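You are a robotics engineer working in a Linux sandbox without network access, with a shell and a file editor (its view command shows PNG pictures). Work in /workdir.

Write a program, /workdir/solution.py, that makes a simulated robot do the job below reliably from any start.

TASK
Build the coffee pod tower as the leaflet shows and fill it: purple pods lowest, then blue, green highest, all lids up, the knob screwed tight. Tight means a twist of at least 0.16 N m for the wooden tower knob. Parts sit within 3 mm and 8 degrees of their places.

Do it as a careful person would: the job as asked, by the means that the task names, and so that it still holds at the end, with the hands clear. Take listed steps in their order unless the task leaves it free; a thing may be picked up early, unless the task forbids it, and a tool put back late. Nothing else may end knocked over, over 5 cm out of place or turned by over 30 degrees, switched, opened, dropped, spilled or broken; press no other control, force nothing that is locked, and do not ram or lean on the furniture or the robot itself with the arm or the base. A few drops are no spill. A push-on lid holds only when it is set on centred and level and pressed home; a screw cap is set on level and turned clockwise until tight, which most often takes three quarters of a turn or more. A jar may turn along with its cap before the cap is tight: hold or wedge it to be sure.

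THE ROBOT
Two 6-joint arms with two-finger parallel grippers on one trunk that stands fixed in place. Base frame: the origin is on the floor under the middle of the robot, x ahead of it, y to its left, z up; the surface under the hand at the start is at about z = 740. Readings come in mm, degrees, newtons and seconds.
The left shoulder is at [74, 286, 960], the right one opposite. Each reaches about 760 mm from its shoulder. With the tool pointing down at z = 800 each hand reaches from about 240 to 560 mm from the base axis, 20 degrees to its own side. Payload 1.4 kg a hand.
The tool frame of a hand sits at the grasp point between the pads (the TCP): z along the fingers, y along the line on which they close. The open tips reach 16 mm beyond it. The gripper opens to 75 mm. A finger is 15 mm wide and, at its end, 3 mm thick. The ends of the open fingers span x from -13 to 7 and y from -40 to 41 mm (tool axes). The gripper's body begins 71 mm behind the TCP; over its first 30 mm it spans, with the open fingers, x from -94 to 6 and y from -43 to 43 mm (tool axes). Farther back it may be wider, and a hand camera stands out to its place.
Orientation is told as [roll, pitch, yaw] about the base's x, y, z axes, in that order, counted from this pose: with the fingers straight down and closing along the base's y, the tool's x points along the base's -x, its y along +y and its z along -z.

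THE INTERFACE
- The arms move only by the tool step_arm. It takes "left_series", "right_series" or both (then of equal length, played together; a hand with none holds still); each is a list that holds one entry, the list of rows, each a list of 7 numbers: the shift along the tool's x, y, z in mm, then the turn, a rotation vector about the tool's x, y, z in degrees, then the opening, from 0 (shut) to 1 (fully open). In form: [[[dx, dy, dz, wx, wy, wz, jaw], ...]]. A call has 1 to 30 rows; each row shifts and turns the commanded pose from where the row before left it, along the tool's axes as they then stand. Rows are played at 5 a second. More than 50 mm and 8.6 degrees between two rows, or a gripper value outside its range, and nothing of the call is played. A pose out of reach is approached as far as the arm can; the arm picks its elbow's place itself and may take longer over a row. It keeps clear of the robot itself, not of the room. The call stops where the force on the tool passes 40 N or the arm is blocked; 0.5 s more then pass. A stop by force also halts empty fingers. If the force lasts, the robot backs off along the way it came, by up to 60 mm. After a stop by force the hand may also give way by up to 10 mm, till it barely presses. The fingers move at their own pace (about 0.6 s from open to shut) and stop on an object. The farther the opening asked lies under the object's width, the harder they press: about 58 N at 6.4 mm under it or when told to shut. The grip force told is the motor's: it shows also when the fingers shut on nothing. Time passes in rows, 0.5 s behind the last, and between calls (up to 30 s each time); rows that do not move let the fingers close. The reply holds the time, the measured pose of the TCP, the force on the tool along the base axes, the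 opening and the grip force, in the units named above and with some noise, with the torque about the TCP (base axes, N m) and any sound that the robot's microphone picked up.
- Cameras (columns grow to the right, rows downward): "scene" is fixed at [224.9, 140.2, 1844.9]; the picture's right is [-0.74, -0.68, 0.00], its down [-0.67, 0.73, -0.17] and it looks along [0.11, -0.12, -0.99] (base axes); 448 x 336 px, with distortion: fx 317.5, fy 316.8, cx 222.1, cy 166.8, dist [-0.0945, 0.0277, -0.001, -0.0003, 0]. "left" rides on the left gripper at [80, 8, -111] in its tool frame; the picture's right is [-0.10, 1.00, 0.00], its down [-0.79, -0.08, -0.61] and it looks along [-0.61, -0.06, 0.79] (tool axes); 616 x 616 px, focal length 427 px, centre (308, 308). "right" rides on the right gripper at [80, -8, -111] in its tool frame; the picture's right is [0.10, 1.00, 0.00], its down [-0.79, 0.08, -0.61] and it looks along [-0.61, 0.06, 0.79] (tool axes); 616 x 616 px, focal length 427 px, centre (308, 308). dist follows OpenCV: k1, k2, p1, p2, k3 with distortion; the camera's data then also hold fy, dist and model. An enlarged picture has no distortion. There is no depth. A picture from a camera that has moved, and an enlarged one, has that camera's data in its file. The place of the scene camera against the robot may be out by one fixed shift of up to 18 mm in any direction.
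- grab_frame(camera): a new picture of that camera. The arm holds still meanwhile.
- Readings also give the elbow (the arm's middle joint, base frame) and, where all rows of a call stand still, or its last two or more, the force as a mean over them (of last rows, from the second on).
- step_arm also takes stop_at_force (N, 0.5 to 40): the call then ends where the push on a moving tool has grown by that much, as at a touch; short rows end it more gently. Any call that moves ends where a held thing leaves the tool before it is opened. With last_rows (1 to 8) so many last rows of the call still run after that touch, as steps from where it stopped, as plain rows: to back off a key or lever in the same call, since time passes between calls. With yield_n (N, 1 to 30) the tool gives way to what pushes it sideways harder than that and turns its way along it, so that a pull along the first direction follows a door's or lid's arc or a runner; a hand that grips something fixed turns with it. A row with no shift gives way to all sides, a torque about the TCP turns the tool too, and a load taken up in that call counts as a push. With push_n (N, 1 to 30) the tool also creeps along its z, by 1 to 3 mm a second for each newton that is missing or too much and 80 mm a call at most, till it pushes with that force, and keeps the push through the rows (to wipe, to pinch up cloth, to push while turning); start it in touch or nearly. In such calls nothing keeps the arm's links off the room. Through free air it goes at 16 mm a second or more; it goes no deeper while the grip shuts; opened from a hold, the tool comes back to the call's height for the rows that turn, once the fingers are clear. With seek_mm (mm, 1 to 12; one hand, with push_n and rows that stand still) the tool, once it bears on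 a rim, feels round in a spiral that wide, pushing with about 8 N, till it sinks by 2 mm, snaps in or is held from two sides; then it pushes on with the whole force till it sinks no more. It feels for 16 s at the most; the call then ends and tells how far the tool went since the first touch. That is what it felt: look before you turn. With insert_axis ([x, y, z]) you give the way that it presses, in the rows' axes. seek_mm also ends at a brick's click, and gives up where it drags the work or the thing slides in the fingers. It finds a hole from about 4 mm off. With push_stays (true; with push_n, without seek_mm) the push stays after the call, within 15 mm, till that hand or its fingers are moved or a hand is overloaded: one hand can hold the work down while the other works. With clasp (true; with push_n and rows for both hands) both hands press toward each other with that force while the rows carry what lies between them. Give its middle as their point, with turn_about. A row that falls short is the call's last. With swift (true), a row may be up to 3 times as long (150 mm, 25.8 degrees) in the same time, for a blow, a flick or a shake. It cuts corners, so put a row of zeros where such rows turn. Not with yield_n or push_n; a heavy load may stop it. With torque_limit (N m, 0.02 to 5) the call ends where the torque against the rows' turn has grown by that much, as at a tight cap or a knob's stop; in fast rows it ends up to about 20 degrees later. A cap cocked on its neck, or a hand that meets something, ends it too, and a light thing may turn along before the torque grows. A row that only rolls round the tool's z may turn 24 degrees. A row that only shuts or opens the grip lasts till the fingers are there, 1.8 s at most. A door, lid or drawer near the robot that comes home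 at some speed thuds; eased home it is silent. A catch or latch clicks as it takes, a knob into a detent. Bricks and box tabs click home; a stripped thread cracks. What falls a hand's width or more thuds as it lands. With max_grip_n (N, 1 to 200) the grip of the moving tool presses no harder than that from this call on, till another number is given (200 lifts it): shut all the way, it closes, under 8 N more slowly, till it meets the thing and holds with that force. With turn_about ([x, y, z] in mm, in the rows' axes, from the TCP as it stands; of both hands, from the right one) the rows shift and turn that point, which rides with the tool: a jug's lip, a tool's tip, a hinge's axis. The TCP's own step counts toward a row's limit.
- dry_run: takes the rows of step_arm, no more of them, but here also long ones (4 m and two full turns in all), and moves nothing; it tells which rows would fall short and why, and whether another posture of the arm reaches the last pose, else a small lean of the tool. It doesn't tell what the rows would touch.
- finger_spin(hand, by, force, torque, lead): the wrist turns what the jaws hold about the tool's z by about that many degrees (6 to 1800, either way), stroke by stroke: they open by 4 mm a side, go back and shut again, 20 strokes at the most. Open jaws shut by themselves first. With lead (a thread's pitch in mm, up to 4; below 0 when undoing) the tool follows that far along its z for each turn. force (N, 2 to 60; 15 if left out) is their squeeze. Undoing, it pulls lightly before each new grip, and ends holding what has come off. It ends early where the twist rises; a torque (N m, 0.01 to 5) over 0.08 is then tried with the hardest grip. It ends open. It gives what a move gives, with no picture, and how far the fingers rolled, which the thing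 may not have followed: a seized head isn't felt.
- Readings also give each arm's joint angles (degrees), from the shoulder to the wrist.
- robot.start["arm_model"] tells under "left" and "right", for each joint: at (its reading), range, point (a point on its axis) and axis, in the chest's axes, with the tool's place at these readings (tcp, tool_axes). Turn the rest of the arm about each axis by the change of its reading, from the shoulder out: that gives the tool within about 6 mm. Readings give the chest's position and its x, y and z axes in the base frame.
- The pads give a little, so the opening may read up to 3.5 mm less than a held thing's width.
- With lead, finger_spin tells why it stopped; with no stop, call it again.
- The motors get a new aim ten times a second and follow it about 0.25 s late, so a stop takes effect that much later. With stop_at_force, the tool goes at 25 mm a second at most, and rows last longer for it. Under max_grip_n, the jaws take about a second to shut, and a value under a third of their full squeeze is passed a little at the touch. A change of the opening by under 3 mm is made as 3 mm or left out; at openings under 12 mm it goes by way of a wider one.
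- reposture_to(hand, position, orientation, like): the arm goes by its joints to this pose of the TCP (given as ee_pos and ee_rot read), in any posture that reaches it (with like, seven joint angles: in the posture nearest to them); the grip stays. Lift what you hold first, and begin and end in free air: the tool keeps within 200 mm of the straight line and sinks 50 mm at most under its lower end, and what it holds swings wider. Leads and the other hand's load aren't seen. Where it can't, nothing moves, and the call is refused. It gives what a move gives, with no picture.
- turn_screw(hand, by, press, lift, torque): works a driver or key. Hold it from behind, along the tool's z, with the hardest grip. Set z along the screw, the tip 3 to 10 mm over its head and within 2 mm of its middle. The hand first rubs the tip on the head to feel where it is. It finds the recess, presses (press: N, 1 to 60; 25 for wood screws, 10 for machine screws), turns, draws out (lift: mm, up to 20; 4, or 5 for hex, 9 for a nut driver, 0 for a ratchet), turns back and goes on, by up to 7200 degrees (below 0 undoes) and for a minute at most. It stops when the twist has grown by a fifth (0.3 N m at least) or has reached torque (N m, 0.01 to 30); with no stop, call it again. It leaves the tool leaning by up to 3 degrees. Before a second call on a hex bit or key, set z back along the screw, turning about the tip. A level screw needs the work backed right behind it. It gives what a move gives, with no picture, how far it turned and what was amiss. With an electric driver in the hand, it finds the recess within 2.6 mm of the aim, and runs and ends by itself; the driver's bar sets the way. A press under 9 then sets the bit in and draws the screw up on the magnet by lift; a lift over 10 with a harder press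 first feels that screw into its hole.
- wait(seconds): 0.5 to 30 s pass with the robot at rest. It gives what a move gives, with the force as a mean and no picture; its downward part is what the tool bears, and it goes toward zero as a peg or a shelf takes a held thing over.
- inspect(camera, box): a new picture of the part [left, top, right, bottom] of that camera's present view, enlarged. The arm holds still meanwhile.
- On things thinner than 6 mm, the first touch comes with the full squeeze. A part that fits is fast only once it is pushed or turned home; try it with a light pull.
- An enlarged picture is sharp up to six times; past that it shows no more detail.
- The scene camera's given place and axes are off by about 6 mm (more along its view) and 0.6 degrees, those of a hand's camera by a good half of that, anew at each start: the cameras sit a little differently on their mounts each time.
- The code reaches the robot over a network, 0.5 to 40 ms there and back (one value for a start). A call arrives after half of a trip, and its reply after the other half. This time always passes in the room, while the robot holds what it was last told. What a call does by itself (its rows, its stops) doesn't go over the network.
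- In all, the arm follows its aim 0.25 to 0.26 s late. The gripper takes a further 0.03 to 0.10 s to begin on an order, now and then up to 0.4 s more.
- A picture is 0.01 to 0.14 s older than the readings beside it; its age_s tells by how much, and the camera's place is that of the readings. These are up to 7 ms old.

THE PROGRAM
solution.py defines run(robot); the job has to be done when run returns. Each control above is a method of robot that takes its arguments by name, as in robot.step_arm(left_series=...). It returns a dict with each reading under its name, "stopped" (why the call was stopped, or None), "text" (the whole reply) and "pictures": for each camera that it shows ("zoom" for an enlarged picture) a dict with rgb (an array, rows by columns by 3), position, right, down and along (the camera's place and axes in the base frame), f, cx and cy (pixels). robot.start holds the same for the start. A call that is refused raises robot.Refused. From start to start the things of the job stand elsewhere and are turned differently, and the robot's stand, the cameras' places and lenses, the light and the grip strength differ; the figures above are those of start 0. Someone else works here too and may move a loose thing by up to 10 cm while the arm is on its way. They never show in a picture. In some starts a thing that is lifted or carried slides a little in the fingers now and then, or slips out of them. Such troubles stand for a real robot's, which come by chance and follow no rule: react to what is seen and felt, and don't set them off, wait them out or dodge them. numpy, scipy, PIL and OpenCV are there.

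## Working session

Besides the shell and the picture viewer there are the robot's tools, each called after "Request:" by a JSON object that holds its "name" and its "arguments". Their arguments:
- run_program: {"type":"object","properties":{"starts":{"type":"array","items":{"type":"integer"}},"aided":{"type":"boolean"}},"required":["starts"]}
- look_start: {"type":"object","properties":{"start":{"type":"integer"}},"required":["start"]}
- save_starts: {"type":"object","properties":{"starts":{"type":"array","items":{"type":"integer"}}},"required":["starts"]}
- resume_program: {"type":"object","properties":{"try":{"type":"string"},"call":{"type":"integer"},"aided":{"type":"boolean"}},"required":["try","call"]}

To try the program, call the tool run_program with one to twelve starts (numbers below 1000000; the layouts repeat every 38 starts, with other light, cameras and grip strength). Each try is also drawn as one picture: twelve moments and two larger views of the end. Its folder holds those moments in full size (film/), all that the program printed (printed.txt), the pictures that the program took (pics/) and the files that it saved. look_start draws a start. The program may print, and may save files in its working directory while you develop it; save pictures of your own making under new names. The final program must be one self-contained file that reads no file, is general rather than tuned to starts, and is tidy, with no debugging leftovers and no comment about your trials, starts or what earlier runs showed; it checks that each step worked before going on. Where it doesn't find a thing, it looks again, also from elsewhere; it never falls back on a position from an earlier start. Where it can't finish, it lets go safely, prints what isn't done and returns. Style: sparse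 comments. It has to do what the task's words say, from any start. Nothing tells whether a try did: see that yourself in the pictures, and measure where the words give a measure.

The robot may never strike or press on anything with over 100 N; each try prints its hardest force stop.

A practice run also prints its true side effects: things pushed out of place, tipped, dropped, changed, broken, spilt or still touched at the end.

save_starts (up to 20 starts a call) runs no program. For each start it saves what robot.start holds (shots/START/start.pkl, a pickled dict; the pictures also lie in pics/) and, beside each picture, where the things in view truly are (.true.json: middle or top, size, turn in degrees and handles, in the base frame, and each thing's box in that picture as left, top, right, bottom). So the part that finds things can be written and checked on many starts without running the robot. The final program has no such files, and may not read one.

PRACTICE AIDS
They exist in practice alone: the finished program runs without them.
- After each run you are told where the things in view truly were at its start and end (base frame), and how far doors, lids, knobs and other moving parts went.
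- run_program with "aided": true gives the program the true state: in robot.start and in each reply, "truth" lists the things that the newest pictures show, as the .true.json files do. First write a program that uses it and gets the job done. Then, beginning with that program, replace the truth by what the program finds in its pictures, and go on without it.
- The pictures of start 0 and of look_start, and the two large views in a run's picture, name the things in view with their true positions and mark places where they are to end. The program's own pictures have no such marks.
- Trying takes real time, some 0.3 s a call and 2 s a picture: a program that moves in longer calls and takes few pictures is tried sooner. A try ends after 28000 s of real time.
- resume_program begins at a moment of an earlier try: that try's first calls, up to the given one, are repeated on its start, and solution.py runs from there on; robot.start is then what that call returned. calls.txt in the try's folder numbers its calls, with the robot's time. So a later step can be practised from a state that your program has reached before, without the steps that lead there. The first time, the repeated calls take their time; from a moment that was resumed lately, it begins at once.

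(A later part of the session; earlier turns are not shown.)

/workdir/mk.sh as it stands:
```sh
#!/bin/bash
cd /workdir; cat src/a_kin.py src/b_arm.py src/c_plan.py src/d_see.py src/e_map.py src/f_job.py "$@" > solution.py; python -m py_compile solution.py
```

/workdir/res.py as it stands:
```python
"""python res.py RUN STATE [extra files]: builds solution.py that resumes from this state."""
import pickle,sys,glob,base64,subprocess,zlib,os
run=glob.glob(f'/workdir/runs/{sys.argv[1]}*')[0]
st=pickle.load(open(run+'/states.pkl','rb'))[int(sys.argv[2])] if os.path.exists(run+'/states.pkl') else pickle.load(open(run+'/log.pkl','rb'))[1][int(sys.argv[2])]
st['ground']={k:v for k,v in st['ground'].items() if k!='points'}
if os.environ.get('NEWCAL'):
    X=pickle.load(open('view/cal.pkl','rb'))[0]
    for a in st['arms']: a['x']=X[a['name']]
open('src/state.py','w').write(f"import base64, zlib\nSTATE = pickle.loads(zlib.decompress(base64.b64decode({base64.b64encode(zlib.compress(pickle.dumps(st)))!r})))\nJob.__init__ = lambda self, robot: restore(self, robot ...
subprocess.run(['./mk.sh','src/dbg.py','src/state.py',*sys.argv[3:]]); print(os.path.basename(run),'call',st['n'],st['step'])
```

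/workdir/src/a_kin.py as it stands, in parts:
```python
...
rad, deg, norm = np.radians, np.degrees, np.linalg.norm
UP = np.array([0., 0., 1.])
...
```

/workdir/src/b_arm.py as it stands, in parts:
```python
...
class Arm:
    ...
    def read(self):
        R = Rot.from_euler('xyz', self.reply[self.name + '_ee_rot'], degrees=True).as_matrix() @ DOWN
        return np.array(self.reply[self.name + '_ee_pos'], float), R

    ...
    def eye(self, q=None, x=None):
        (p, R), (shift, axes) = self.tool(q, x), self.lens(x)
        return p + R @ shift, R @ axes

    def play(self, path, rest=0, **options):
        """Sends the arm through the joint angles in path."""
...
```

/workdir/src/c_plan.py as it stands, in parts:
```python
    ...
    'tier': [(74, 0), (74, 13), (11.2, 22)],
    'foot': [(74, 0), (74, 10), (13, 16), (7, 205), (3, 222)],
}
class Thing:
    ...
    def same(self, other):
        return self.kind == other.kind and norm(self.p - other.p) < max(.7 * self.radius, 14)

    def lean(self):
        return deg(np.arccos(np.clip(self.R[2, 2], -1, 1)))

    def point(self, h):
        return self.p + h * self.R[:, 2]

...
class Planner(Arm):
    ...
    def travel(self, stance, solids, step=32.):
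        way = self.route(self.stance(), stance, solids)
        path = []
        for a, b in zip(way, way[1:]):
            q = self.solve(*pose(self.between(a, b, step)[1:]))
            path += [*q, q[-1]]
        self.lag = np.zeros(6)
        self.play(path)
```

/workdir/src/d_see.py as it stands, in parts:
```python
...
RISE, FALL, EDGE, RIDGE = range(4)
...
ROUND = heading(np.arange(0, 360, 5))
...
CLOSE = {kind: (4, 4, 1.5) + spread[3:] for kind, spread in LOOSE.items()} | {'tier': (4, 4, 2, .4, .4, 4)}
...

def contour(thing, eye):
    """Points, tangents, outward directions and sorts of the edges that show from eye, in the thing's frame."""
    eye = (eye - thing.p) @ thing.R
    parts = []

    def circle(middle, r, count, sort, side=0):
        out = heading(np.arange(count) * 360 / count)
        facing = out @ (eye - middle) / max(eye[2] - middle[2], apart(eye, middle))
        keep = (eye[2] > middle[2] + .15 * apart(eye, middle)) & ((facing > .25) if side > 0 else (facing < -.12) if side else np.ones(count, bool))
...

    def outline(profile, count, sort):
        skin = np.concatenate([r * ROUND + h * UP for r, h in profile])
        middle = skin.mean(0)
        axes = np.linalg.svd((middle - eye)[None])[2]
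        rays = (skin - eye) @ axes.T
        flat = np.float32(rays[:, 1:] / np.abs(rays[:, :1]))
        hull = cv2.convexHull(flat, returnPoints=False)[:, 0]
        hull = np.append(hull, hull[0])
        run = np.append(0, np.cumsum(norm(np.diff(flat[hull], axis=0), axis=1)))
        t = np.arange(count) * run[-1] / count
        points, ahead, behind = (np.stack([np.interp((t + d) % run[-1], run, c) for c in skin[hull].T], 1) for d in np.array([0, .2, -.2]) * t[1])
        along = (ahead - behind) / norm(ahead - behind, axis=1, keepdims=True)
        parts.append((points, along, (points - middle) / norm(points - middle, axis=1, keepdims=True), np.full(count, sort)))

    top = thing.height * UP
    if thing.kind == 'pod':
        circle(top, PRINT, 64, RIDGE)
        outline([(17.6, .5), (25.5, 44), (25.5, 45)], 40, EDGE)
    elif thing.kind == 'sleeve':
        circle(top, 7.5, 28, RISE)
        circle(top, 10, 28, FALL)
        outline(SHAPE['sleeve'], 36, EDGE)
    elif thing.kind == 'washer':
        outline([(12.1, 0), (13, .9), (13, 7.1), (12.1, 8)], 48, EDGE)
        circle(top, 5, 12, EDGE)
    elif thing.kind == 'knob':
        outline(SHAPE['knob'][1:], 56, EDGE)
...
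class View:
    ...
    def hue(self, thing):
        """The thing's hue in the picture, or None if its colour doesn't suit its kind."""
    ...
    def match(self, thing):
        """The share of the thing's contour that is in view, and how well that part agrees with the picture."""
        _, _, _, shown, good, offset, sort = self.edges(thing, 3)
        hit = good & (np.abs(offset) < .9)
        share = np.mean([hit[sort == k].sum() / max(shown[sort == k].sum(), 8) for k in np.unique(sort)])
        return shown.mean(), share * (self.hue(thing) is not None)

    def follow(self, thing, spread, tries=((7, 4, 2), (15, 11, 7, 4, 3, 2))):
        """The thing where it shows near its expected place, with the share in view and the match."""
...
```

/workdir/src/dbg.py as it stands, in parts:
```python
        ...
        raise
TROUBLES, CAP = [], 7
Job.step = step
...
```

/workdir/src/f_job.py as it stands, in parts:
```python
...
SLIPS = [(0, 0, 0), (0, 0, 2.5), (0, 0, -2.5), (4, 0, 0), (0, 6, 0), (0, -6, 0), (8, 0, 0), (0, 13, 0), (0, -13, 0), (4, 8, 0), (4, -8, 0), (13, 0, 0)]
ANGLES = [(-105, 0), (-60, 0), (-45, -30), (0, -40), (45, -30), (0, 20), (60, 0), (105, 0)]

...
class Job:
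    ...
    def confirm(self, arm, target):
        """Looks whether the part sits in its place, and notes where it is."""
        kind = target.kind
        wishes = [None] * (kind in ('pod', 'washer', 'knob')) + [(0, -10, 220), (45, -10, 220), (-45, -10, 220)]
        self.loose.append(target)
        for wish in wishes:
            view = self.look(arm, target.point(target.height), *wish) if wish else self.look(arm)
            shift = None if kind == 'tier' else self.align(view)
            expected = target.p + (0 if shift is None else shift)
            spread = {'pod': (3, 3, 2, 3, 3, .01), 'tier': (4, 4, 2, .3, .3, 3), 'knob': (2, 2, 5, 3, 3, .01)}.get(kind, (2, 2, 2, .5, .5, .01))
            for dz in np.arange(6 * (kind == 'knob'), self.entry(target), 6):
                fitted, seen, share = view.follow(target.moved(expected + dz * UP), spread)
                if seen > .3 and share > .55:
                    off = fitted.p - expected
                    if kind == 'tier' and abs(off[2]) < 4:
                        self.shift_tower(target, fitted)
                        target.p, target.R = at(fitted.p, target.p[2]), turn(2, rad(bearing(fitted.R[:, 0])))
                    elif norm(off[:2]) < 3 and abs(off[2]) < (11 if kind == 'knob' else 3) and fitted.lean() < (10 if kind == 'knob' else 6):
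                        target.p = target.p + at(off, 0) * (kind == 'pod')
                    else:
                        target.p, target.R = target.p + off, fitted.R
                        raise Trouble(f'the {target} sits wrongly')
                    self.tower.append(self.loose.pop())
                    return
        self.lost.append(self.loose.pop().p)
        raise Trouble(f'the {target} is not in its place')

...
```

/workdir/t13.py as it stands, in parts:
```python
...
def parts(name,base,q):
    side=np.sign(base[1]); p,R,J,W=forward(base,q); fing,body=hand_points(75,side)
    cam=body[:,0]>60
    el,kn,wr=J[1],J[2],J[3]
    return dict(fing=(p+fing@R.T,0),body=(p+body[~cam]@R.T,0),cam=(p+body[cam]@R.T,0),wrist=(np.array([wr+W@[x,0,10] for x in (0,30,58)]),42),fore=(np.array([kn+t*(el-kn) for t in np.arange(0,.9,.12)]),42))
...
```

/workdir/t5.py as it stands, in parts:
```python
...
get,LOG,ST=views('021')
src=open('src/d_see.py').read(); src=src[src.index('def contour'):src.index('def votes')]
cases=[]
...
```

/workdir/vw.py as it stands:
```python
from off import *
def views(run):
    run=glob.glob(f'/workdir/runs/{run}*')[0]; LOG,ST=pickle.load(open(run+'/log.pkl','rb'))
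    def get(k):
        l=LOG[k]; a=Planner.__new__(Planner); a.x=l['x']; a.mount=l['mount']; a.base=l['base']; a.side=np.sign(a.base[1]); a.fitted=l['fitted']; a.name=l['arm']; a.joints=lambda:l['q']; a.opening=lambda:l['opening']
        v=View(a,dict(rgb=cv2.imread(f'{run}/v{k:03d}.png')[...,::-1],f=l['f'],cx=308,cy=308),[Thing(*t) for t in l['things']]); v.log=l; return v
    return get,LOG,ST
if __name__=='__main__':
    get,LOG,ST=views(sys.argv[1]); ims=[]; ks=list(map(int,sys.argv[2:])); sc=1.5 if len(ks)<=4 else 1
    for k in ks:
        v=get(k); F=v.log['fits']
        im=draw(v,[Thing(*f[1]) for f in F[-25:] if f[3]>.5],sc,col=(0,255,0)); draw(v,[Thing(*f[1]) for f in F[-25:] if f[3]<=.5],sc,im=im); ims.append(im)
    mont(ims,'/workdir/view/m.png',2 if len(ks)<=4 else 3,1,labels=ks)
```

View /workdir/view/m.png

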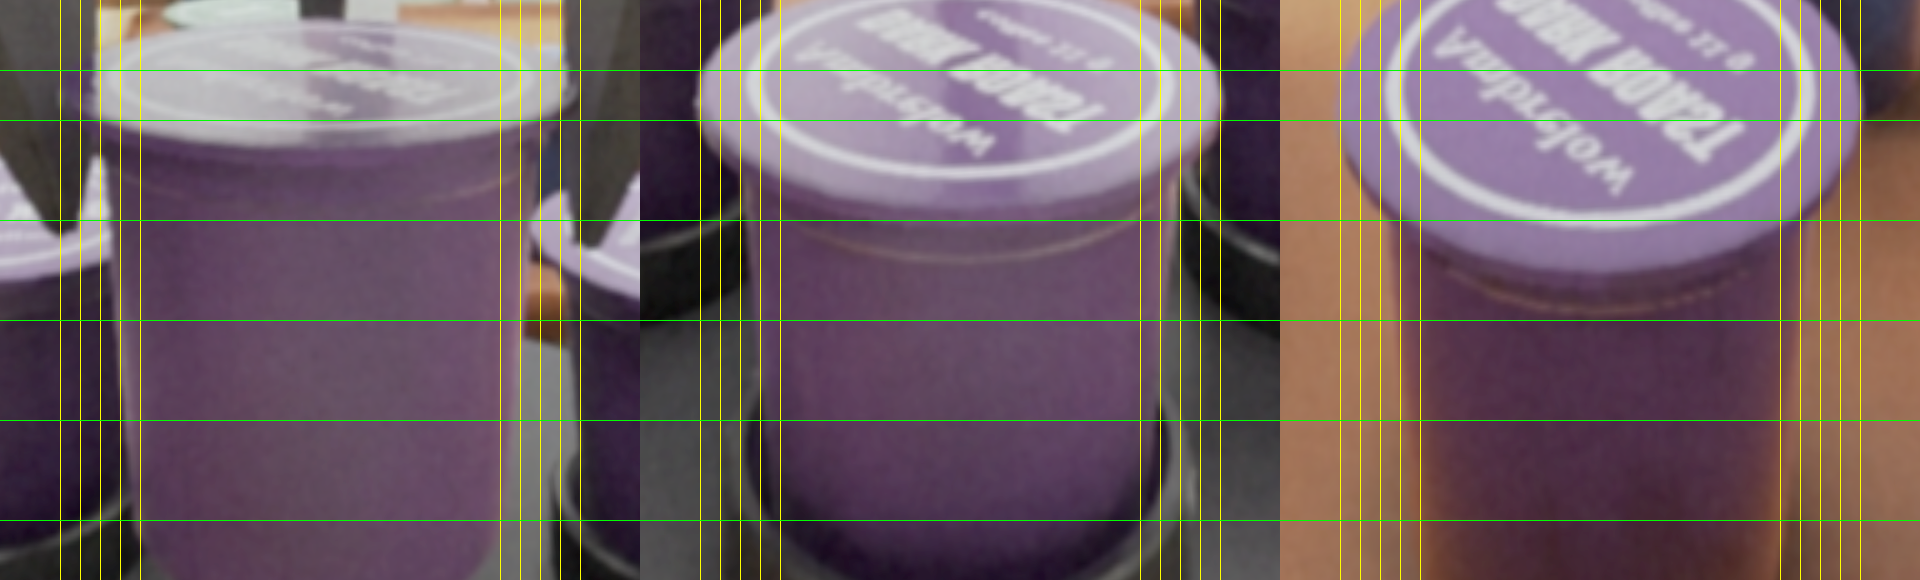

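```bash
cd /workdir && python - <<'E'
s=open('src/c_plan.py').read()
s=s.replace("""'foot': [(74, 0), (74, 10), (13, 16), (7, 205), (3, 222)],""","""'foot': [(74, 0), (74, 10), (13, 16), (6, 17), (7, 200), (3, 222)],""")
open('src/c_plan.py','w').write(s)
s=open('src/d_see.py').read()
s=s.replace('''    def outline(profile, count, sort):
        skin = np.concatenate([r * ROUND + h * UP for r, h in profile])
        middle = skin.mean(0)
        axes = np.linalg.svd((middle - eye)[None])[2]
        rays = (skin - eye) @ axes.T
        flat = np.float32(rays[:, 1:] / np.abs(rays[:, :1]))
        hull = cv2.convexHull(flat, returnPoints=False)[:, 0]
        hull = np.append(hull, hull[0])
        run = np.append(0, np.cumsum(norm(np.diff(flat[hull], axis=0), axis=1)))
        t = np.arange(count) * run[-1] / count
        points, ahead, behind = (np.stack([np.interp((t + d) % run[-1], run, c) for c in skin[hull].T], 1) for d in np.array([0, .2, -.2]) * t[1])
        along = (ahead - behind) / norm(ahead - behind, axis=1, keepdims=True)
        parts.append((points, along, (points - middle) / norm(points - middle, axis=1, keepdims=True), np.full(count, sort)))
''','''    def flatten(points):
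        rays = (points - eye) @ np.linalg.svd((thing.height / 2 * UP - eye)[None])[2].T
        return np.float32(rays[:, 1:] / np.abs(rays[:, :1]))

    def outline(profile, count, sort, beside=None):
        skin = lathe(profile)
        flat = flatten(skin)
        hull = cv2.convexHull(flat, returnPoints=False)[:, 0]
        hull = np.append(hull, hull[0])
        run = np.append(0, np.cumsum(norm(np.diff(flat[hull], axis=0), axis=1)))
        t = np.arange(count) * run[-1] / count
        points, ahead, behind = (np.stack([np.interp((t + d) % run[-1], run, c) for c in skin[hull].T], 1) for d in np.array([0, .2, -.2]) * t[1])
        along, out = (v / norm(v, axis=1, keepdims=True) for v in (ahead - behind, points - skin.mean(0)))
        keep = np.ones(count, bool)
        if beside:
            other = cv2.convexHull(flatten(lathe(beside)))
            keep = np.array([cv2.pointPolygonTest(other, uv, False) < 0 for uv in flatten(points).tolist()])
        parts.append((points[keep], along[keep], out[keep], np.full(keep.sum(), sort)))
''')
s=s.replace('''        outline([(17.6, .5), (25.5, 44), (25.5, 45)], 40, EDGE)
''','''        body, flange = [(17.2, 0), (18, 1.2), (22.1, 43)], [(25.5, 43.2), (25.5, 45)]
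        outline(body, 40, EDGE, flange)
        outline(flange, 32, EDGE, body if eye[2] < 60 else None)
''')
s=s.replace('''def contour(thing, eye):''','''def lathe(profile):
    return np.concatenate([r * ROUND + h * UP for r, h in profile])


def contour(thing, eye):''')
s=s.replace('''        return shown.mean(), share * (self.hue(thing) is not None)
''','''        sight = self.p - thing.point(thing.height)
        return shown.mean(), share * (sight @ thing.R[:, 2] < .42 * norm(sight) or self.hue(thing) is not None)
''')
open('src/d_see.py','w').write(s)
E
cat > t14.py <<'E'
from vw import *
get,LOG,ST=views('026')
for k in range(len(LOG)):
    v=get(k); seen=[]
    for f in v.log['fits']:
        t=Thing(*f[0])
        if any(t.same(o) for o in seen) or t.kind not in ('pod','sleeve') or f[2]<.3: continue
        seen.append(t); r=v.follow(t,CLOSE[t.kind] if t.p[2]<750 else (3,3,3,2,2,2)); print(k,t,t.p.round(),'old %.2f %.2f'%f[2:4],'new %.2f %.2f'%r[1:],(r[0].p-f[1][1]).round(1),(r[0].p-t.p).round(1))
E
OMP_NUM_THREADS=1 python t14.py
```

```text
0 blue pod [431. -54. 743.] old 1.00 0.81 new 1.00 0.84 [-0.7 -0.2  0.3] [-3.7  1.6  0.7]
0 blue pod [ 512. -132.  743.] old 0.88 0.80 new 0.89 0.85 [ 0.3  0.2 -0.2] [-3.7  1.6  0.4]
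0 green pod [ 600. -177.  743.] old 0.86 0.83 new 0.89 0.84 [ 1.   0.2 -0.3] [-1.8  2.3 -0.1]
0 green pod [ 351. -133.  744.] old 0.37 0.67 new 0.32 0.68 [-0.1 -0.1  0.1] [-1.8 -0.5 -0. ]
0 purple pod [ 433. -132.  744.] old 0.99 0.78 new 0.99 0.87 [ 0. -0. -0.] [-4.3  0.1  0.3]
0 green pod [514. -40. 744.] old 1.00 0.00 new 1.00 0.76 [ 0.4  0.4 -0.2] [ 0.2  3.9 -0.7]
1 purple pod [362.  46. 792.] old 0.85 0.00 new 0.87 0.89 [ 0.1  0.3 -0.1] [ 0.3 -1.2 -0.1]
2 purple pod [363.  44. 761.] old 0.89 0.74 new 0.91 0.91 [ 0.1 -0.3  0.1] [ 0.8 -0.9 -0.3]
3 purple pod [ 433. -292.  745.] old 1.00 0.96 new 1.00 0.93 [ 0.1  0.  -0.1] [-1.5 -0.2  0.4]
3 sleeve [ 469. -358.  743.] old 0.95 0.89 new 0.95 0.89 [0. 0. 0.] [ 1.1 -0.5 -2. ]
3 purple pod [ 527. -223.  743.] old 0.57 0.91 new 0.58 0.80 [ 0.1  0.1 -0.1] [-0.9 -1.5  0.9]
3 blue pod [ 352. -212.  743.] old 0.50 0.87 new 0.53 0.78 [ 0.   0.2 -0.1] [-0.5 -0.8  1.1]
3 green pod [ 354. -291.  743.] old 0.45 1.00 new 0.45 1.00 [ 0.  0. -0.] [-1.  -0.9  2.2]
4 purple pod [303.  88. 792.] old 0.80 0.66 new 0.82 0.74 [-0.2  0.  -0.1] [-0.1  0.8 -0.2]
5 purple pod [306.  87. 761.] old 0.91 0.89 new 0.90 0.86 [ 0.1 -0.1  0.1] [ 0.6 -0.9 -0.2]
6 blue pod [ 579. -358.  743.] old 0.38 0.74 new 0.38 0.86 [ 0.   0.  -0.1] [-0.3  0.6 -1.3]
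6 blue pod [ 512. -132.  743.] old 1.00 0.90 new 1.00 0.90 [ 0.1  0.  -0.1] [-2.3 -0.2  1.4]
6 purple pod [ 527. -223.  743.] old 1.00 0.93 new 1.00 0.90 [ 0.1 -0.  -0.1] [-1.9 -1.9  1.7]
6 green pod [ 600. -177.  743.] old 0.74 0.86 new 0.76 0.85 [ 0.2 -0.1 -0.1] [-0.5  0.4  0.7]
6 sleeve [588. -80. 743.] old 0.75 0.75 new 0.75 0.75 [0. 0. 0.] [-0.   1.1  0.2]
7 purple pod [345. -52. 775.] old 0.83 0.72 new 0.84 0.78 [-0.  0. -0.] [ 0.3 -0.2 -0.1]
8 blue pod [431. -54. 743.] old 0.82 0.71 new 0.83 0.74 [ 0.5 -0.2 -0.2] [-3.7 -0.   0.4]
8 blue pod [ 512. -132.  743.] old 0.99 0.80 new 0.99 0.83 [ 0.9 -0.5 -0.3] [-3.  -1.8 -0.5]
8 sleeve [ 469. -358.  743.] old 0.97 0.54 new 0.97 0.54 [0. 0. 0.] [-4.8  2.5 -3.4]
8 green pod [ 600. -177.  743.] old 0.83 0.72 new 0.83 0.66 [ 0.7 -0.3 -0.2] [-3.4 -1.6 -0.3]
8 sleeve [588. -80. 743.] old 0.64 0.59 new 0.64 0.59 [0. 0. 0.] [-0.9 -0.6 -0.9]
8 blue pod [ 352. -212.  743.] old 0.56 0.47 new 0.57 0.44 [ 0.  -0.2 -0. ] [ 0.7  0.4 -0.4]
8 green pod [ 351. -133.  744.] old 1.00 0.81 new 1.00 0.88 [ 0.2 -0.2 -0.1] [-3.1 -1.  -1. ]
8 purple pod [346. -52. 744.] old 0.98 0.78 new 0.98 0.85 [-0.2  0.1  0.1] [-1.2  1.  -0.3]
9 purple pod [347. 145. 792.] old 0.86 0.00 new 0.87 0.76 [-0.1  0.3  0.1] [-0.1  0.1 -0.3]
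10 purple pod [346. 147. 760.] old 0.89 0.84 new 0.89 0.95 [-0.   0.4  0.1] [ 0.8 -0.3  0.7]
11 blue pod [ 579. -358.  743.] old 0.67 0.80 new 0.68 0.83 [ 0.9 -0.1 -0.4] [-0.1  3.  -1.5]
11 sleeve [ 469. -358.  743.] old 1.00 0.73 new 1.00 0.73 [0. 0. 0.] [ 0.2  0.5 -1.8]
11 green pod [ 600. -177.  743.] old 0.38 0.81 new 0.37 0.81 [ 0.1  0.3 -0. ] [-0.8  3.   1.2]
12 sleeve [292. 146. 984.] old 0.60 0.80 new 0.60 0.80 [-0.  0. -0.] [ 1.3  0.6 -0.3]
13 sleeve [415.  45. 983.] old 0.60 0.90 new 0.60 0.86 [-0. -0.  0.] [ 1.   0.5 -0.2]
14 sleeve [354.  96. 983.] old 0.60 0.90 new 0.61 0.89 [-0.1  0.   0. ] [ 1.1  0.7 -0.4]
15 sleeve [352.  96. 784.] old 0.46 0.92 new 0.74 0.92 [-0.5 -0.5  1.1] [-2.7 -3.1  0.3]
```

```bash
cd /workdir && python res.py 026 4
```

```text
026_start1 call 503 6
```

Request:
{"name": "resume_program", "arguments": {"try": "026_start1", "call": 503, "aided": true}}

```text
start 1: the program ran to its end; ended at 1397 s after 705 calls; force stops 0; side effects: none; picture: runs/027_start1/film.png
truly, at the start (base frame, mm): pod tower foot middle [527.0, 85.0, 851.0], turned -94.0 degrees; black tier middle [549.0, 445.0, 755.0], turned -92.0 degrees; purple pod middle [357.0, -59.0, 766.0], turned -90.0 degrees; purple pod middle [436.0, -138.0, 766.0], turned -20.0 degrees; purple pod middle [436.0, -296.0, 766.0], turned 50.0 degrees; purple pod middle [530.0, -230.0, 766.0], turned 82.0 degrees; chrome sleeve middle [593.0, -87.0, 764.0], turned -90.0 degrees; black tier middle [542.0, 273.0, 755.0], turned -92.0 degrees; blue pod middle [357.0, -217.0, 766.0], turned -65.0 degrees; blue pod middle [436.0, -59.0, 766.0], turned 5.0 degrees; blue pod middle [515.0, -138.0, 766.0], turned 75.0 degrees; blue pod middle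 [583.0, -362.0, 762.0], turned -170.0 degrees; chrome sleeve middle [474.0, -363.0, 760.0], turned -49.0 degrees; black tier middle [370.0, 280.0, 755.0], turned -92.0 degrees; green pod middle [357.0, -138.0, 766.0], turned -40.0 degrees; green pod middle [357.0, -296.0, 766.0], turned 30.0 degrees
truly, at the end (base frame, mm): pod tower foot middle [363.0, 91.0, 851.0], turned -125.0 degrees; black tier middle [549.0, 445.0, 755.0], turned -92.0 degrees; purple pod middle [314.0, 84.0, 782.0], turned 177.0 degrees; purple pod middle [356.0, 139.0, 782.0], turned 53.0 degrees; chrome sleeve middle [362.0, 91.0, 900.0], turned -82.0 degrees; black tier middle [363.0, 90.0, 767.0], turned -128.0 degrees; blue pod middle [314.0, 82.0, 844.0], turned 16.0 degrees; blue pod middle [370.0, 41.0, 844.0], turned 66.0 degrees; blue pod middle [355.0, 140.0, 844.0], turned 36.0 degrees; blue pod middle [412.0, 98.0, 844.0], turned -154.0 degrees; black tier middle [363.0, 90.0, 829.0], turned 144.0 degrees; green pod middle [357.0, -138.0, 766.0], turned -40.0 degrees; green pod middle [357.0, -296.0, 766.0], turned 30.0 degrees; green pod middle [603.0, -183.0, 766.0], turned 163.0 degrees; green pod middle [522.0, -45.0, 766.0], turned 106.0 degrees; chrome sleeve middle [362.0, 90.0, 860.0], turned 98.0 degrees
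[state 6 tower 12 call 799 view 24] Trying again: stopped in row 4 (right hand): the held thing left the tool; the commanded pose is now the measured one
[state 7 tower 12 call 863 view 30] Trying again: the sleeve sits wrongly
[state 8 tower 12 call 911 view 35] Trying again: the sleeve sits wrongly
[state 9 tower 12 call 967 view 42] Trying again: the sleeve is not in its place
[state 10 tower 12 call 1054 view 51] Trying again: the sleeve sits wrongly
[state 11 tower 12 call 1105 view 56] Trying again: the sleeve sits wrongly
[state 12 tower 12 call 1157 view 61] Trying again: the sleeve sits wrongly
[state 13 tower 12 call 1208 view 66] the sleeve sits wrongly
^^^^^^^^^^^^^^^^^^^^
  File "solution.py", line 1770, in g
    try: r = f(self, *a, **k)
             ~^^^^^^^^^^^^^^^
  File "solution.py", line 1509, in confirm
    raise Trouble(f'the {target} sits wrongly')
<run_path>.Trouble: the sleeve sits wrongly

During handling of the above exception, another exception occurred:

Traceback (most recent call last):
  File "solution.py", line 1814, in run
    try: _run(spy)
         ~~~~^^^^^
  File "solution.py", line 1728, in run
    job.work()
    ~~~~~~~~^^
  File "solution.py", line 1832, in resume
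    def resume(self): self.build()
                      ~~~~~~~~~~^^
  File "solution.py", line 1708, in build
    self.step()
    ~~~~~~~~~^^
  File "solution.py", line 1802, in step
    if len(TROUBLES) > CAP: print(e); raise RuntimeError('debug cap')
                                      ^^^^^^^^^^^^^^^^^^^^^^^^^^^^^^^
RuntimeError: debug cap

calls 1208 views 66 time 1396.7 cpu 46 tower 12
```

```bash
cd /workdir; sed -n '/STATE 6/,/STATE 8/p' runs/027_start1/spy.txt | cut -c1-250
```

```text
## STATE 6 tower 12 call 784 t 967.7 cpu 15
## > add (sleeve)
## > search (sleeve)
## > take (plan(5.7 right <sleeve [ 349.5 -366.8  743. ] lean 0.2 yaw -0.3> [-13.1 294.9 780.3  13.1 -30. ]))
785 step_arm r rows 2 [0. 0. 0. 0. 0. 0.] jaw 0.48 {'max_grip_n': 200} t 969.2 F [-1.1, -1.4, -0.1] T -0.01 open 36.3 0.2 p [401.5 104.9 892.2] 
786 step_arm r rows 24 [ 104.5 -488.    13.3    6.    -6.9    8.6] jaw 0.48  t 975.0 F [0.9, -0.6, 0.2] T -0.03 open 36.3 0.1 p [ 347.8 -366.8  831.3] 
787 step_arm r rows 1 [0. 0. 0. 0. 0. 0.] jaw 0.48  t 975.7 F [0.1, 0.3, 0.7] T -0.01 open 36.3 0.2 p [ 347.8 -366.9  831.2] 
788 grab_frame l rows 0  jaw 0.00 {'camera': 'right'}
## view 23 [-13.1 294.9 830.3  13.1 -30. ]
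##    follow <sleeve [ 348.4 -368.6  740.2] lean 0.1 yaw -0.3> moved [-1.1 -1.8 -2.7] seen 1.00 share 0.84
789 step_arm r rows 1 [ 2.4 -1.8  1.8  0.   0.  -0. ] jaw 0.48  t 976.6 F [0.5, 0.4, 1.7] T -0.04 open 36.3 0.0 p [ 346.4 -369.2  828.4] 
## > sink ([ 345.9 -368.7  777.6], R)
790 step_arm r rows 3 [10.4  0.7 16.8  0.  -0.  -0. ] jaw 0.48  t 977.7 F [0.5, 0.3, 2.2] T 0.01 open 36.3 0.0 p [ 345.9 -368.9  808.3] 
791 step_arm r rows 2 [ 6.3  0.4 10.4  0.1 -0.   0. ] jaw 0.48  t 978.6 F [0.5, 0.5, 2.3] T 0.05 open 36.3 0.0 p [ 345.9 -368.5  796.3] 
792 step_arm r rows 1 [3.8 0.1 6.4 0.  0.  0. ] jaw 0.48  t 979.4 F [-0.3, 0.8, 2.9] T 0.05 open 36.3 0.0 p [ 345.6 -367.8  787.9] 
793 step_arm r rows 1 [ 2.  -0.3  3.6  0.1 -0.   0.1] jaw 0.48  t 980.1 F [-0.6, -0.3, 0.0] T -0.01 open 36.3 0.1 p [ 345.8 -368.8  784.2] 
794 step_arm r rows 1 [ 1.3  0.1  2.3  0.1 -0.   0. ] jaw 0.48  t 980.9 F [-1.2, 0.0, 1.3] T 0.02 open 36.3 0.1 p [ 346.2 -367.9  781.8] 
795 step_arm r rows 1 [ 1.4 -0.3  2.   0.  -0.   0.1] jaw 0.48  t 981.6 F [0.2, 0.1, 0.6] T 0.01 open 36.3 0.1 p [ 345.2 -369.   778.9] 
796 step_arm r rows 1 [ 1.   0.3  2.3  0.   0.1 -0.1] jaw 0.48  t 982.3 F [-0.2, 0.2, 0.3] T 0.02 open 36.3 0.0 p [ 345.5 -368.3  776.5] 
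## < sink -1.04
797 step_arm r rows 2 [0. 0. 0. 0. 0. 0.] jaw 0.00 {'max_grip_n': 15} t 984.6 F [-0.8, 0.1, -0.2] T -0.02 open 19.2 15.7 p [ 345.2 -369.2  775.9] 
798 step_arm r rows 2 [0. 0. 0. 0. 0. 0.] jaw 0.00 {'max_grip_n': 15} t 985.5 F [-1.4, 0.7, 0.3] T -0.02 open 19.2 16.3 p [ 345.2 -369.2  775.9] 
799 step_arm r rows 4 [-26.2  -1.5 -43.9  -0.    0.1   0. ] jaw 0.00  t 987.1 F [2.8, 0.5, -0.7] T 0.0 open 10.5 0.1 p [ 342.3 -369.4  824.9] ['stopped in row 4 (right hand): the held thing left the tool; the commanded pose is now the measured one']
## ! take Trouble('stopped in row 4 (right hand): the held thing left the tool; the commanded pose is now the measured one')
## ! add Trouble('stopped in row 4 (right hand): the held thing left the tool; the commanded pose is now the measured one')
## STATE 7 tower 12 call 799 t 987.1 cpu 16
## > add (sleeve)
800 step_arm r rows 2 [0. 0. 0. 0. 0. 0.] jaw 0.53  t 988.4 F [0.4, 0.1, -0.9] T 0.01 open 39.4 0.1 p [ 342.3 -369.3  825. ] 
## > search (sleeve)
801 step_arm r rows 7 [ -3.3  -4.7 -76.7  -6.8  29.7 -31.8] jaw 0.53  t 990.4 F [-0.8, 0.0, -0.1] T 0.05 open 39.4 0.0 p [ 323.5 -373.7  902.2] 
802 step_arm r rows 1 [0. 0. 0. 0. 0. 0.] jaw 0.53  t 991.1 F [-1.8, -0.5, -0.5] T -0.03 open 39.4 0.0 p [ 323.6 -373.7  902.2] 
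803 grab_frame l rows 0  jaw 0.00 {'camera': 'right'}
## view 24 [-15.8 274.2 902.   47.1  -0. ]
## > take (plan(6.1 right <sleeve [ 343.4 -362.1  742. ] lean 0.1 yaw -0.0> [-12.5 288.  779.3  22.5 -30. ]))
804 step_arm r rows 2 [0. 0. 0. 0. 0. 0.] jaw 0.48 {'max_grip_n': 200} t 992.5 F [-1.0, 0.8, -0.5] T -0.02 open 35.6 0.1 p [ 323.6 -374.1  902.3] 
805 step_arm r rows 6 [ -5.8   8.2  72.8   4.3 -30.4  21.7] jaw 0.48  t 994.3 F [0.7, -0.3, -1.0] T 0.03 open 35.6 0.1 p [ 340.8 -361.9  827.3] 
806 step_arm r rows 1 [0. 0. 0. 0. 0. 0.] jaw 0.48  t 995.0 F [0.7, -0.8, -0.5] T 0.01 open 35.6 0.0 p [ 340.8 -361.9  827.3] 
807 grab_frame l rows 0  jaw 0.00 {'camera': 'right'}
## view 25 [-12.5 288.  829.3  22.5 -30. ]
##    follow <sleeve [ 343.  -362.5  740.8] lean 0.4 yaw 0.0> moved [-0.4 -0.4 -1.2] seen 1.00 share 0.76
808 step_arm r rows 1 [ 1.2 -0.3  0.7  0.   0.  -0. ] jaw 0.48  t 995.8 F [1.3, -0.2, 0.2] T 0.0 open 35.6 0.0 p [ 340.8 -362.   827.2] 
## > sink ([ 340.3 -362.9  778.1], R)
809 step_arm r rows 3 [10.2  0.1 16.6 -0.1 -0.2  0. ] jaw 0.48  t 997.0 F [-0.2, 0.0, 1.4] T 0.0 open 35.6 0.1 p [ 340.7 -363.4  809.6] 
810 step_arm r rows 2 [ 6.4  0.6 10.7 -0.   0.1 -0.1] jaw 0.48  t 997.9 F [0.7, 0.0, 1.1] T -0.04 open 35.6 0.0 p [ 340.6 -363.1  796.9] 
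811 step_arm r rows 1 [ 3.9  0.3  6.4 -0.   0.1 -0.1] jaw 0.48  t 998.6 F [0.1, 0.1, 3.1] T -0.01 open 35.6 0.0 p [ 341.1 -362.5  788.9] 
812 step_arm r rows 1 [ 2.5 -0.1  3.5  0.   0.1  0. ] jaw 0.48  t 999.4 F [-1.3, 1.1, -2.1] T -0.02 open 35.6 0.0 p [ 339.  -363.   783.6] 
813 step_arm r rows 1 [ 0.6  0.   2.5  0.1 -0.1 -0.1] jaw 0.48  t 1000.1 F [-0.5, 0.6, -0.2] T -0.01 open 35.6 0.0 p [ 341.  -362.9  782.6] 
814 step_arm r rows 1 [ 1.5  0.1  2.  -0.1  0.1  0. ] jaw 0.48  t 1000.8 F [-1.8, 0.2, 1.3] T -0.06 open 35.6 0.0 p [ 340.8 -363.9  779.4] 
815 step_arm r rows 1 [ 1.4  0.6  2.1 -0.   0.  -0.1] jaw 0.48  t 1001.5 F [0.5, -0.1, 1.1] T -0.03 open 35.6 0.0 p [ 340.3 -363.1  777.3] 
## < sink -0.83
816 step_arm r rows 2 [0. 0. 0. 0. 0. 0.] jaw 0.00 {'max_grip_n': 15} t 1003.5 F [-0.3, 0.0, 0.8] T -0.03 open 19.5 9.8 p [ 339.4 -362.   776.5] 
817 step_arm r rows 2 [0. 0. 0. 0. 0. 0.] jaw 0.00 {'max_grip_n': 15} t 1004.4 F [-0.5, -0.1, 0.3] T -0.02 open 19.5 10.8 p [ 339.4 -362.   776.5] 
818 step_arm r rows 4 [-25.5  -1.3 -44.5  -0.    0.1   0. ] jaw 0.00  t 1005.7 F [-1.1, -0.7, -1.9] T 0.03 open 19.5 10.5 p [ 336.5 -361.1  824.4] 
## > put (right, (<sleeve [354.3  95.1 840. ] lean 0.0 yaw 54.2>), True)
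## > exact (right, [ 352.    92.7 1019.7   50.   -29.3], <sleeve [354.3  95.1 840. ] lean 0.0 yaw 54.2>, True)
## > sight (right, [ 352.    92.7 1019.7   50.   -29.3], <sleeve [354.3  95.1 840. ] lean 0.0 yaw 54.2>)
819 step_arm r rows 22 [-288.9  474.7  -62.5  -21.6   -2.6  -33.3] jaw 0.00  t 1010.9 F [-1.4, -3.6, -2.7] T 0.04 open 19.5 9.7 p [ 291.2  143.8 1019.8] 
820 step_arm r rows 1 [0. 0. 0. 0. 0. 0.] jaw 0.00  t 1011.6 F [-0.5, -1.7, -1.5] T -0.01 open 19.5 10.0 p [ 291.2  143.7 1020.1] 
821 grab_frame l rows 0  jaw 0.00 {'camera': 'right'}
## view 26 [  62.5  500.6 1019.8  -12.5  -29.3]
## > gauge (view)
##    follow <sleeve [294.2 146.4 984.2] lean 0.3 yaw 39.7> moved [ 0.8  0.3 -0.1] seen 0.61 share 0.90
## < gauge <sleeve [14.1 -0.6 33.3] lean 150.9 yaw -168.3>
## < post ([-0.3  0.9  0. ], 0.10)
822 step_arm r rows 7 [  -4.7 -163.2    6.9    0.7    0.8   -0.4] jaw 0.00  t 1013.8 F [-4.4, -4.8, -4.2] T 0.0 open 19.5 9.7 p [ 413.6   41.  1018.9] 
823 step_arm r rows 1 [0. 0. 0. 0. 0. 0.] jaw 0.00  t 1014.5 F [-1.4, -1.2, -0.8] T 0.0 open 19.5 10.1 p [ 413.4   41.4 1019.4] 
824 grab_frame l rows 0  jaw 0.00 {'camera': 'right'}
## view 27 [  44.   491.3 1019.8    6.   -29.3]
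## > gauge (view)
##    follow <sleeve [416.4  43.9 983.5] lean 0.6 yaw 39.4> moved [ 0.8  0.2 -0.2] seen 0.63 share 0.83
## < gauge <sleeve [14.1 -0.7 33.2] lean 150.8 yaw -168.4>
## < post ([-1.   0.1  0. ], 0.70)
825 step_arm r rows 4 [ 2.1 81.5 -3.7 -0.3 -0.4  0.2] jaw 0.00  t 1016.0 F [3.6, 3.6, 2.1] T -0.03 open 19.5 10.3 p [ 352.7   92.3 1015. ] 
826 step_arm r rows 1 [-1.3  0.4 -2.4 -0.  -0.4  0. ] jaw 0.00  t 1016.9 F [3.3, 5.5, 1.7] T -0.06 open 19.5 10.0 p [ 353.6   91.9 1017.9] 
827 step_arm r rows 1 [-0.3  0.9 -1.1  0.  -0.3 -0. ] jaw 0.00  t 1017.6 F [2.5, 4.6, 1.3] T 0.01 open 19.5 9.7 p [ 351.4   92.  1018.2] 
828 step_arm r rows 1 [0. 0. 0. 0. 0. 0.] jaw 0.00  t 1018.3 F [1.1, 2.5, 1.0] T -0.02 open 19.5 10.3 p [ 351.4   92.  1017.7] 
829 grab_frame l rows 0  jaw 0.00 {'camera': 'right'}
## view 28 [  53.3  489.5 1019.8   -3.3  -29.3]
## > gauge (view)
##    follow <sleeve [354.3  94.8 981.8] lean 0.3 yaw 39.9> moved [ 0.8  0.4 -0.2] seen 0.63 share 0.92
## < gauge <sleeve [14.  -0.5 33.3] lean 150.9 yaw -168.3>
## < post ([-0.8  0.6  0. ], 1.10)
## < sight [-1.1  0.1  0. ]
## < exact ([350.4  92.5 875.9], R)
## > lower (right, <sleeve [354.3  95.1 840. ] lean 0.0 yaw 54.2>, [350.4  92.5 875.9], R)
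## > enter (right, [350.4  92.5 997.9], R, 9)
830 step_arm r rows 1 [ 1.   1.  -0.8 -0.4  0.2  0.1] jaw 0.00  t 1019.2 F [-3.7, -5.3, -3.5] T 0.01 open 19.5 9.7 p [ 350.1   91.6 1019.2] 
## > sink ([ 350.4   92.5 1001.9], R)
831 step_arm r rows 1 [ 3.3  0.2  6.  -0.1  0.   0.1] jaw 0.00  t 1020.0 F [4.1, 6.2, 3.4] T 0.02 open 19.5 9.8 p [ 349.9   92.2 1011.4] 
832 step_arm r rows 1 [ 1.8 -0.1  3.3 -0.1 -0.1  0.1] jaw 0.00  t 1020.9 F [-0.7, -1.4, -1.2] T 0.0 open 19.5 9.6 p [ 350.4   92.1 1008.1] 
833 step_arm r rows 1 [ 1.2  0.2  2.2  0.  -0.1  0. ] jaw 0.00  t 1021.7 F [4.2, 5.7, 2.7] T 0.01 open 19.5 10.5 p [ 350.4   93.2 1006.4] 
834 step_arm r rows 1 [ 1.6 -0.2  2.  -0.   0.1 -0.1] jaw 0.00  t 1022.4 F [2.0, 2.8, 1.1] T -0.02 open 19.5 9.5 p [ 350.1   93.  1002.6] 
## < sink 0.68
835 step_arm r rows 1 [ 0.1 -0.3 -0.1 -0.   0.1 -0.1] jaw 0.00  t 1023.1 F [-0.4, -2.5, -2.0] T 0.05 open 19.5 9.6 p [ 349.6   92.6 1005.5] 
836 step_arm r rows 1 [-0.2 -0.4  0.1 -0.   0.  -0.1] jaw 0.00  t 1023.8 F [0.9, -0.2, -0.5] T 0.03 open 19.5 9.6 p [ 349.9   92.4 1005.7] 
837 step_arm r rows 1 [-0.2 -0.2  0.1 -0.   0.  -0.1] jaw 0.00  t 1024.5 F [-0.5, -0.9, -0.9] T -0.01 open 19.5 10.5 p [ 349.9   92.8 1006.6] 
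838 step_arm r rows 1 [-0.  -0.4  0.  -0.   0.1 -0.1] jaw 0.00  t 1025.2 F [3.1, 4.7, 2.6] T -0.06 open 19.5 10.7 p [ 351.3   91.8 1007.2] 
839 step_arm r rows 1 [ 0.1  0.6 -0.1 -0.   0.1 -0.2] jaw 0.00  t 1026.0 F [-1.0, -1.9, -1.4] T -0.01 open 19.5 10.0 p [ 349.7   92.8 1004.9] 
840 step_arm r rows 1 [-0.1 -0.4  0.1  0.   0.   0.1] jaw 0.00  t 1026.7 F [0.2, 0.0, 0.0] T 0.0 open 19.5 9.9 p [ 350.    92.5 1005. ] 
## > sink ([350.4  92.5 988.4], R, 4, 4)
841 step_arm r rows 1 [ 1.9 -0.1  3.4  0.1  0.   0.1] jaw 0.00  t 1027.4 F [0.6, 1.6, 0.0] T -0.02 open 19.5 10.2 p [ 350.6   92.6 1001.9] 
842 step_arm r rows 1 [ 2.2  0.1  3.3  0.  -0.   0.1] jaw 0.00  t 1028.1 F [2.2, 3.5, 1.2] T 0.01 open 19.5 10.0 p [350.   93.  995.7] 
843 step_arm r rows 1 [ 1.5 -0.3  2.4  0.  -0.1  0.1] jaw 0.00  t 1028.9 F [4.8, 5.4, 3.0] T 0.03 open 19.5 9.9 p [349.8  93.  992.3] 
844 step_arm r rows 1 [ 1.3 -0.4  2.1 -0.  -0.1  0.1] jaw 0.00  t 1029.6 F [1.1, 2.0, 0.7] T -0.01 open 19.5 10.4 p [350.9  92.1 989.5] 
845 step_arm r rows 1 [ 1.4  0.3  2.  -0.  -0.2  0. ] jaw 0.00  t 1030.4 F [-2.9, -4.1, -2.5] T -0.02 open 19.5 9.7 p [349.3  93.1 988.2] 
## < sink -0.25
## < enter [350.4  92.5 997.9]
## > slide (901.42, 15)
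846 step_arm r rows 1 [ 1.8 -0.2  0.6  0.   0.  -0. ] jaw 0.00  t 1031.1 F [0.7, 1.4, 0.8] T -0.01 open 19.5 9.7 p [350.4  92.  987.5] 
847 step_arm r rows 2 [ 8.3  0.1 12.5  0.   0.  -0.1] jaw 0.00  t 1032.0 F [-2.5, -3.8, -1.6] T 0.04 open 19.5 9.9 p [350.2  93.3 973.6] 
848 step_arm r rows 1 [ 1.8 -0.2  0.7  0.   0.  -0. ] jaw 0.00  t 1032.8 F [0.8, 1.1, 0.0] T -0.04 open 19.5 10.3 p [350.9  92.  972.1] 
849 step_arm r rows 2 [ 8.6  0.2 12.3  0.   0.2 -0.1] jaw 0.00  t 1033.7 F [3.6, 3.5, 1.3] T 0.04 open 19.5 9.6 p [349.8  92.5 957.6] 
850 step_arm r rows 1 [-0.2 -0.   1.9  0.  -0.  -0. ] jaw 0.00  t 1034.4 F [0.8, 0.4, 0.4] T 0.0 open 19.5 10.2 p [350.4  92.  956.8] 
851 step_arm r rows 2 [ 8.1  0.1 12.6  0.   0.2 -0.1] jaw 0.00  t 1035.3 F [0.6, 1.2, 0.5] T -0.02 open 19.5 10.1 p [350.7  92.  942.6] 
852 step_arm r rows 2 [ 8.1  0.2 12.6  0.   0.2 -0.1] jaw 0.00  t 1036.2 F [0.0, 0.0, 0.3] T 0.0 open 19.5 9.5 p [350.1  92.8 932.1] 
853 step_arm r rows 2 [ 6.6 -0.1 10.3  0.   0.2 -0.1] jaw 0.00  t 1037.1 F [0.9, 0.6, -0.1] T 0.0 open 19.5 9.5 p [350.3  92.4 918.8] 
854 step_arm r rows 1 [ 3.8 -0.1  5.8  0.   0.2 -0.1] jaw 0.00  t 1037.8 F [0.4, -0.5, -0.7] T -0.03 open 19.5 10.1 p [350.7  92.1 911. ] 
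855 step_arm r rows 1 [2.2 0.1 3.1 0.  0.  0. ] jaw 0.00  t 1038.6 F [1.6, 1.5, 1.1] T 0.02 open 19.5 9.8 p [350.4  92.2 908.5] 
856 step_arm r rows 1 [ 1.7 -0.   2.3  0.   0.1 -0. ] jaw 0.00  t 1039.3 F [-0.2, 0.8, 0.5] T -0.02 open 19.5 9.8 p [350.7  92.2 906.5] 
857 step_arm r rows 1 [ 1.6  0.   2.   0.   0.1 -0. ] jaw 0.00  t 1040.0 F [0.1, -0.6, 0.8] T 0.0 open 19.5 10.0 p [350.4  92.2 904.4] 
858 step_arm r rows 1 [ 1.5 -0.   2.   0.   0.1 -0. ] jaw 0.00  t 1040.7 F [-1.2, -1.3, 0.2] T -0.01 open 19.5 10.4 p [350.1  92.2 901.7] 
## < slide 0.26
859 step_arm r rows 2 [0. 0. 0. 0. 0. 0.] jaw 0.48  t 1041.8 F [-1.0, -0.4, -0.1] T 0.0 open 36.3 0.0 p [350.2  92.1 901.8] 
860 step_arm r rows 6 [ -63.6   -1.7 -109.7    0.    -0.    -0. ] jaw 0.48  t 1043.5 F [-3.1, -4.8, -2.3] T 0.01 open 36.3 0.0 p [ 347.2   87.2 1026.3] 
## < put <sleeve [354.3  95.1 840. ] lean 0.0 yaw 54.2>
## > confirm (right, <sleeve [354.3  95.1 840. ] lean 0.0 yaw 54.2>)
861 step_arm r rows 3 [48.5  3.1 18.  -0.6  8.7 -3.4] jaw 0.48  t 1044.7 F [1.8, 0.9, 0.0] T 0.01 open 36.3 0.1 p [325.4  64.1 985.8] 
862 step_arm r rows 1 [0. 0. 0. 0. 0. 0.] jaw 0.48  t 1045.4 F [1.4, 2.2, 0.3] T -0.04 open 36.3 0.1 p [325.4  64.1 985.6] 
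863 grab_frame l rows 0  jaw 0.00 {'camera': 'right'}
## view 29 [ 54.1 449.7 986.7  -0.8 -20. ]
## < align [-2.6  2.4  0.2]
##    follow <sleeve [351.   94.4 842.1] lean 0.1 yaw 54.2> moved [-0.7 -3.1  1.9] seen 0.72 share 0.89
## ! confirm Trouble('the sleeve sits wrongly')
## ! add Trouble('the sleeve sits wrongly')
## STATE 8 tower 12 call 863 t 1045.4 cpu 18
```

```bash
cd /workdir && python - <<'E'
s=open('src/c_plan.py').read()
s=s.replace('''        self.lag = np.zeros(6)
        self.play(path)
''','''        self.lag = np.zeros(6)
        self.shunned.append((stance, 3))
        self.play(path)
        self.shunned.pop()
''')
open('src/c_plan.py','w').write(s)
s=open('src/f_job.py').read()
s=s.replace('''                    elif norm(off[:2]) < 3 and abs(off[2]) < (11 if kind == 'knob' else 3) and fitted.lean() < (10 if kind == 'knob' else 6):
''','''                    elif (np.abs([norm(off[:2]), off[2], fitted.lean()]) < SEATED[kind]).all():
''')
s=s.replace('''ANGLES = [''','''# How far a seated part may seem to be aside, too high and tipped.
SEATED = {'pod': (4, 4, 7), 'sleeve': (8, 8, 7), 'washer': (7, 6, 7), 'knob': (7, 13, 10), 'tier': (0, 0, 0)}
ANGLES = [''')
open('src/f_job.py','w').write(s)
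E
sed -i 's/TROUBLES, CAP = \[\], 7/TROUBLES, CAP = [], 8/' src/dbg.py; ./mk.sh src/dbg.py
```

```text
(no output)
```

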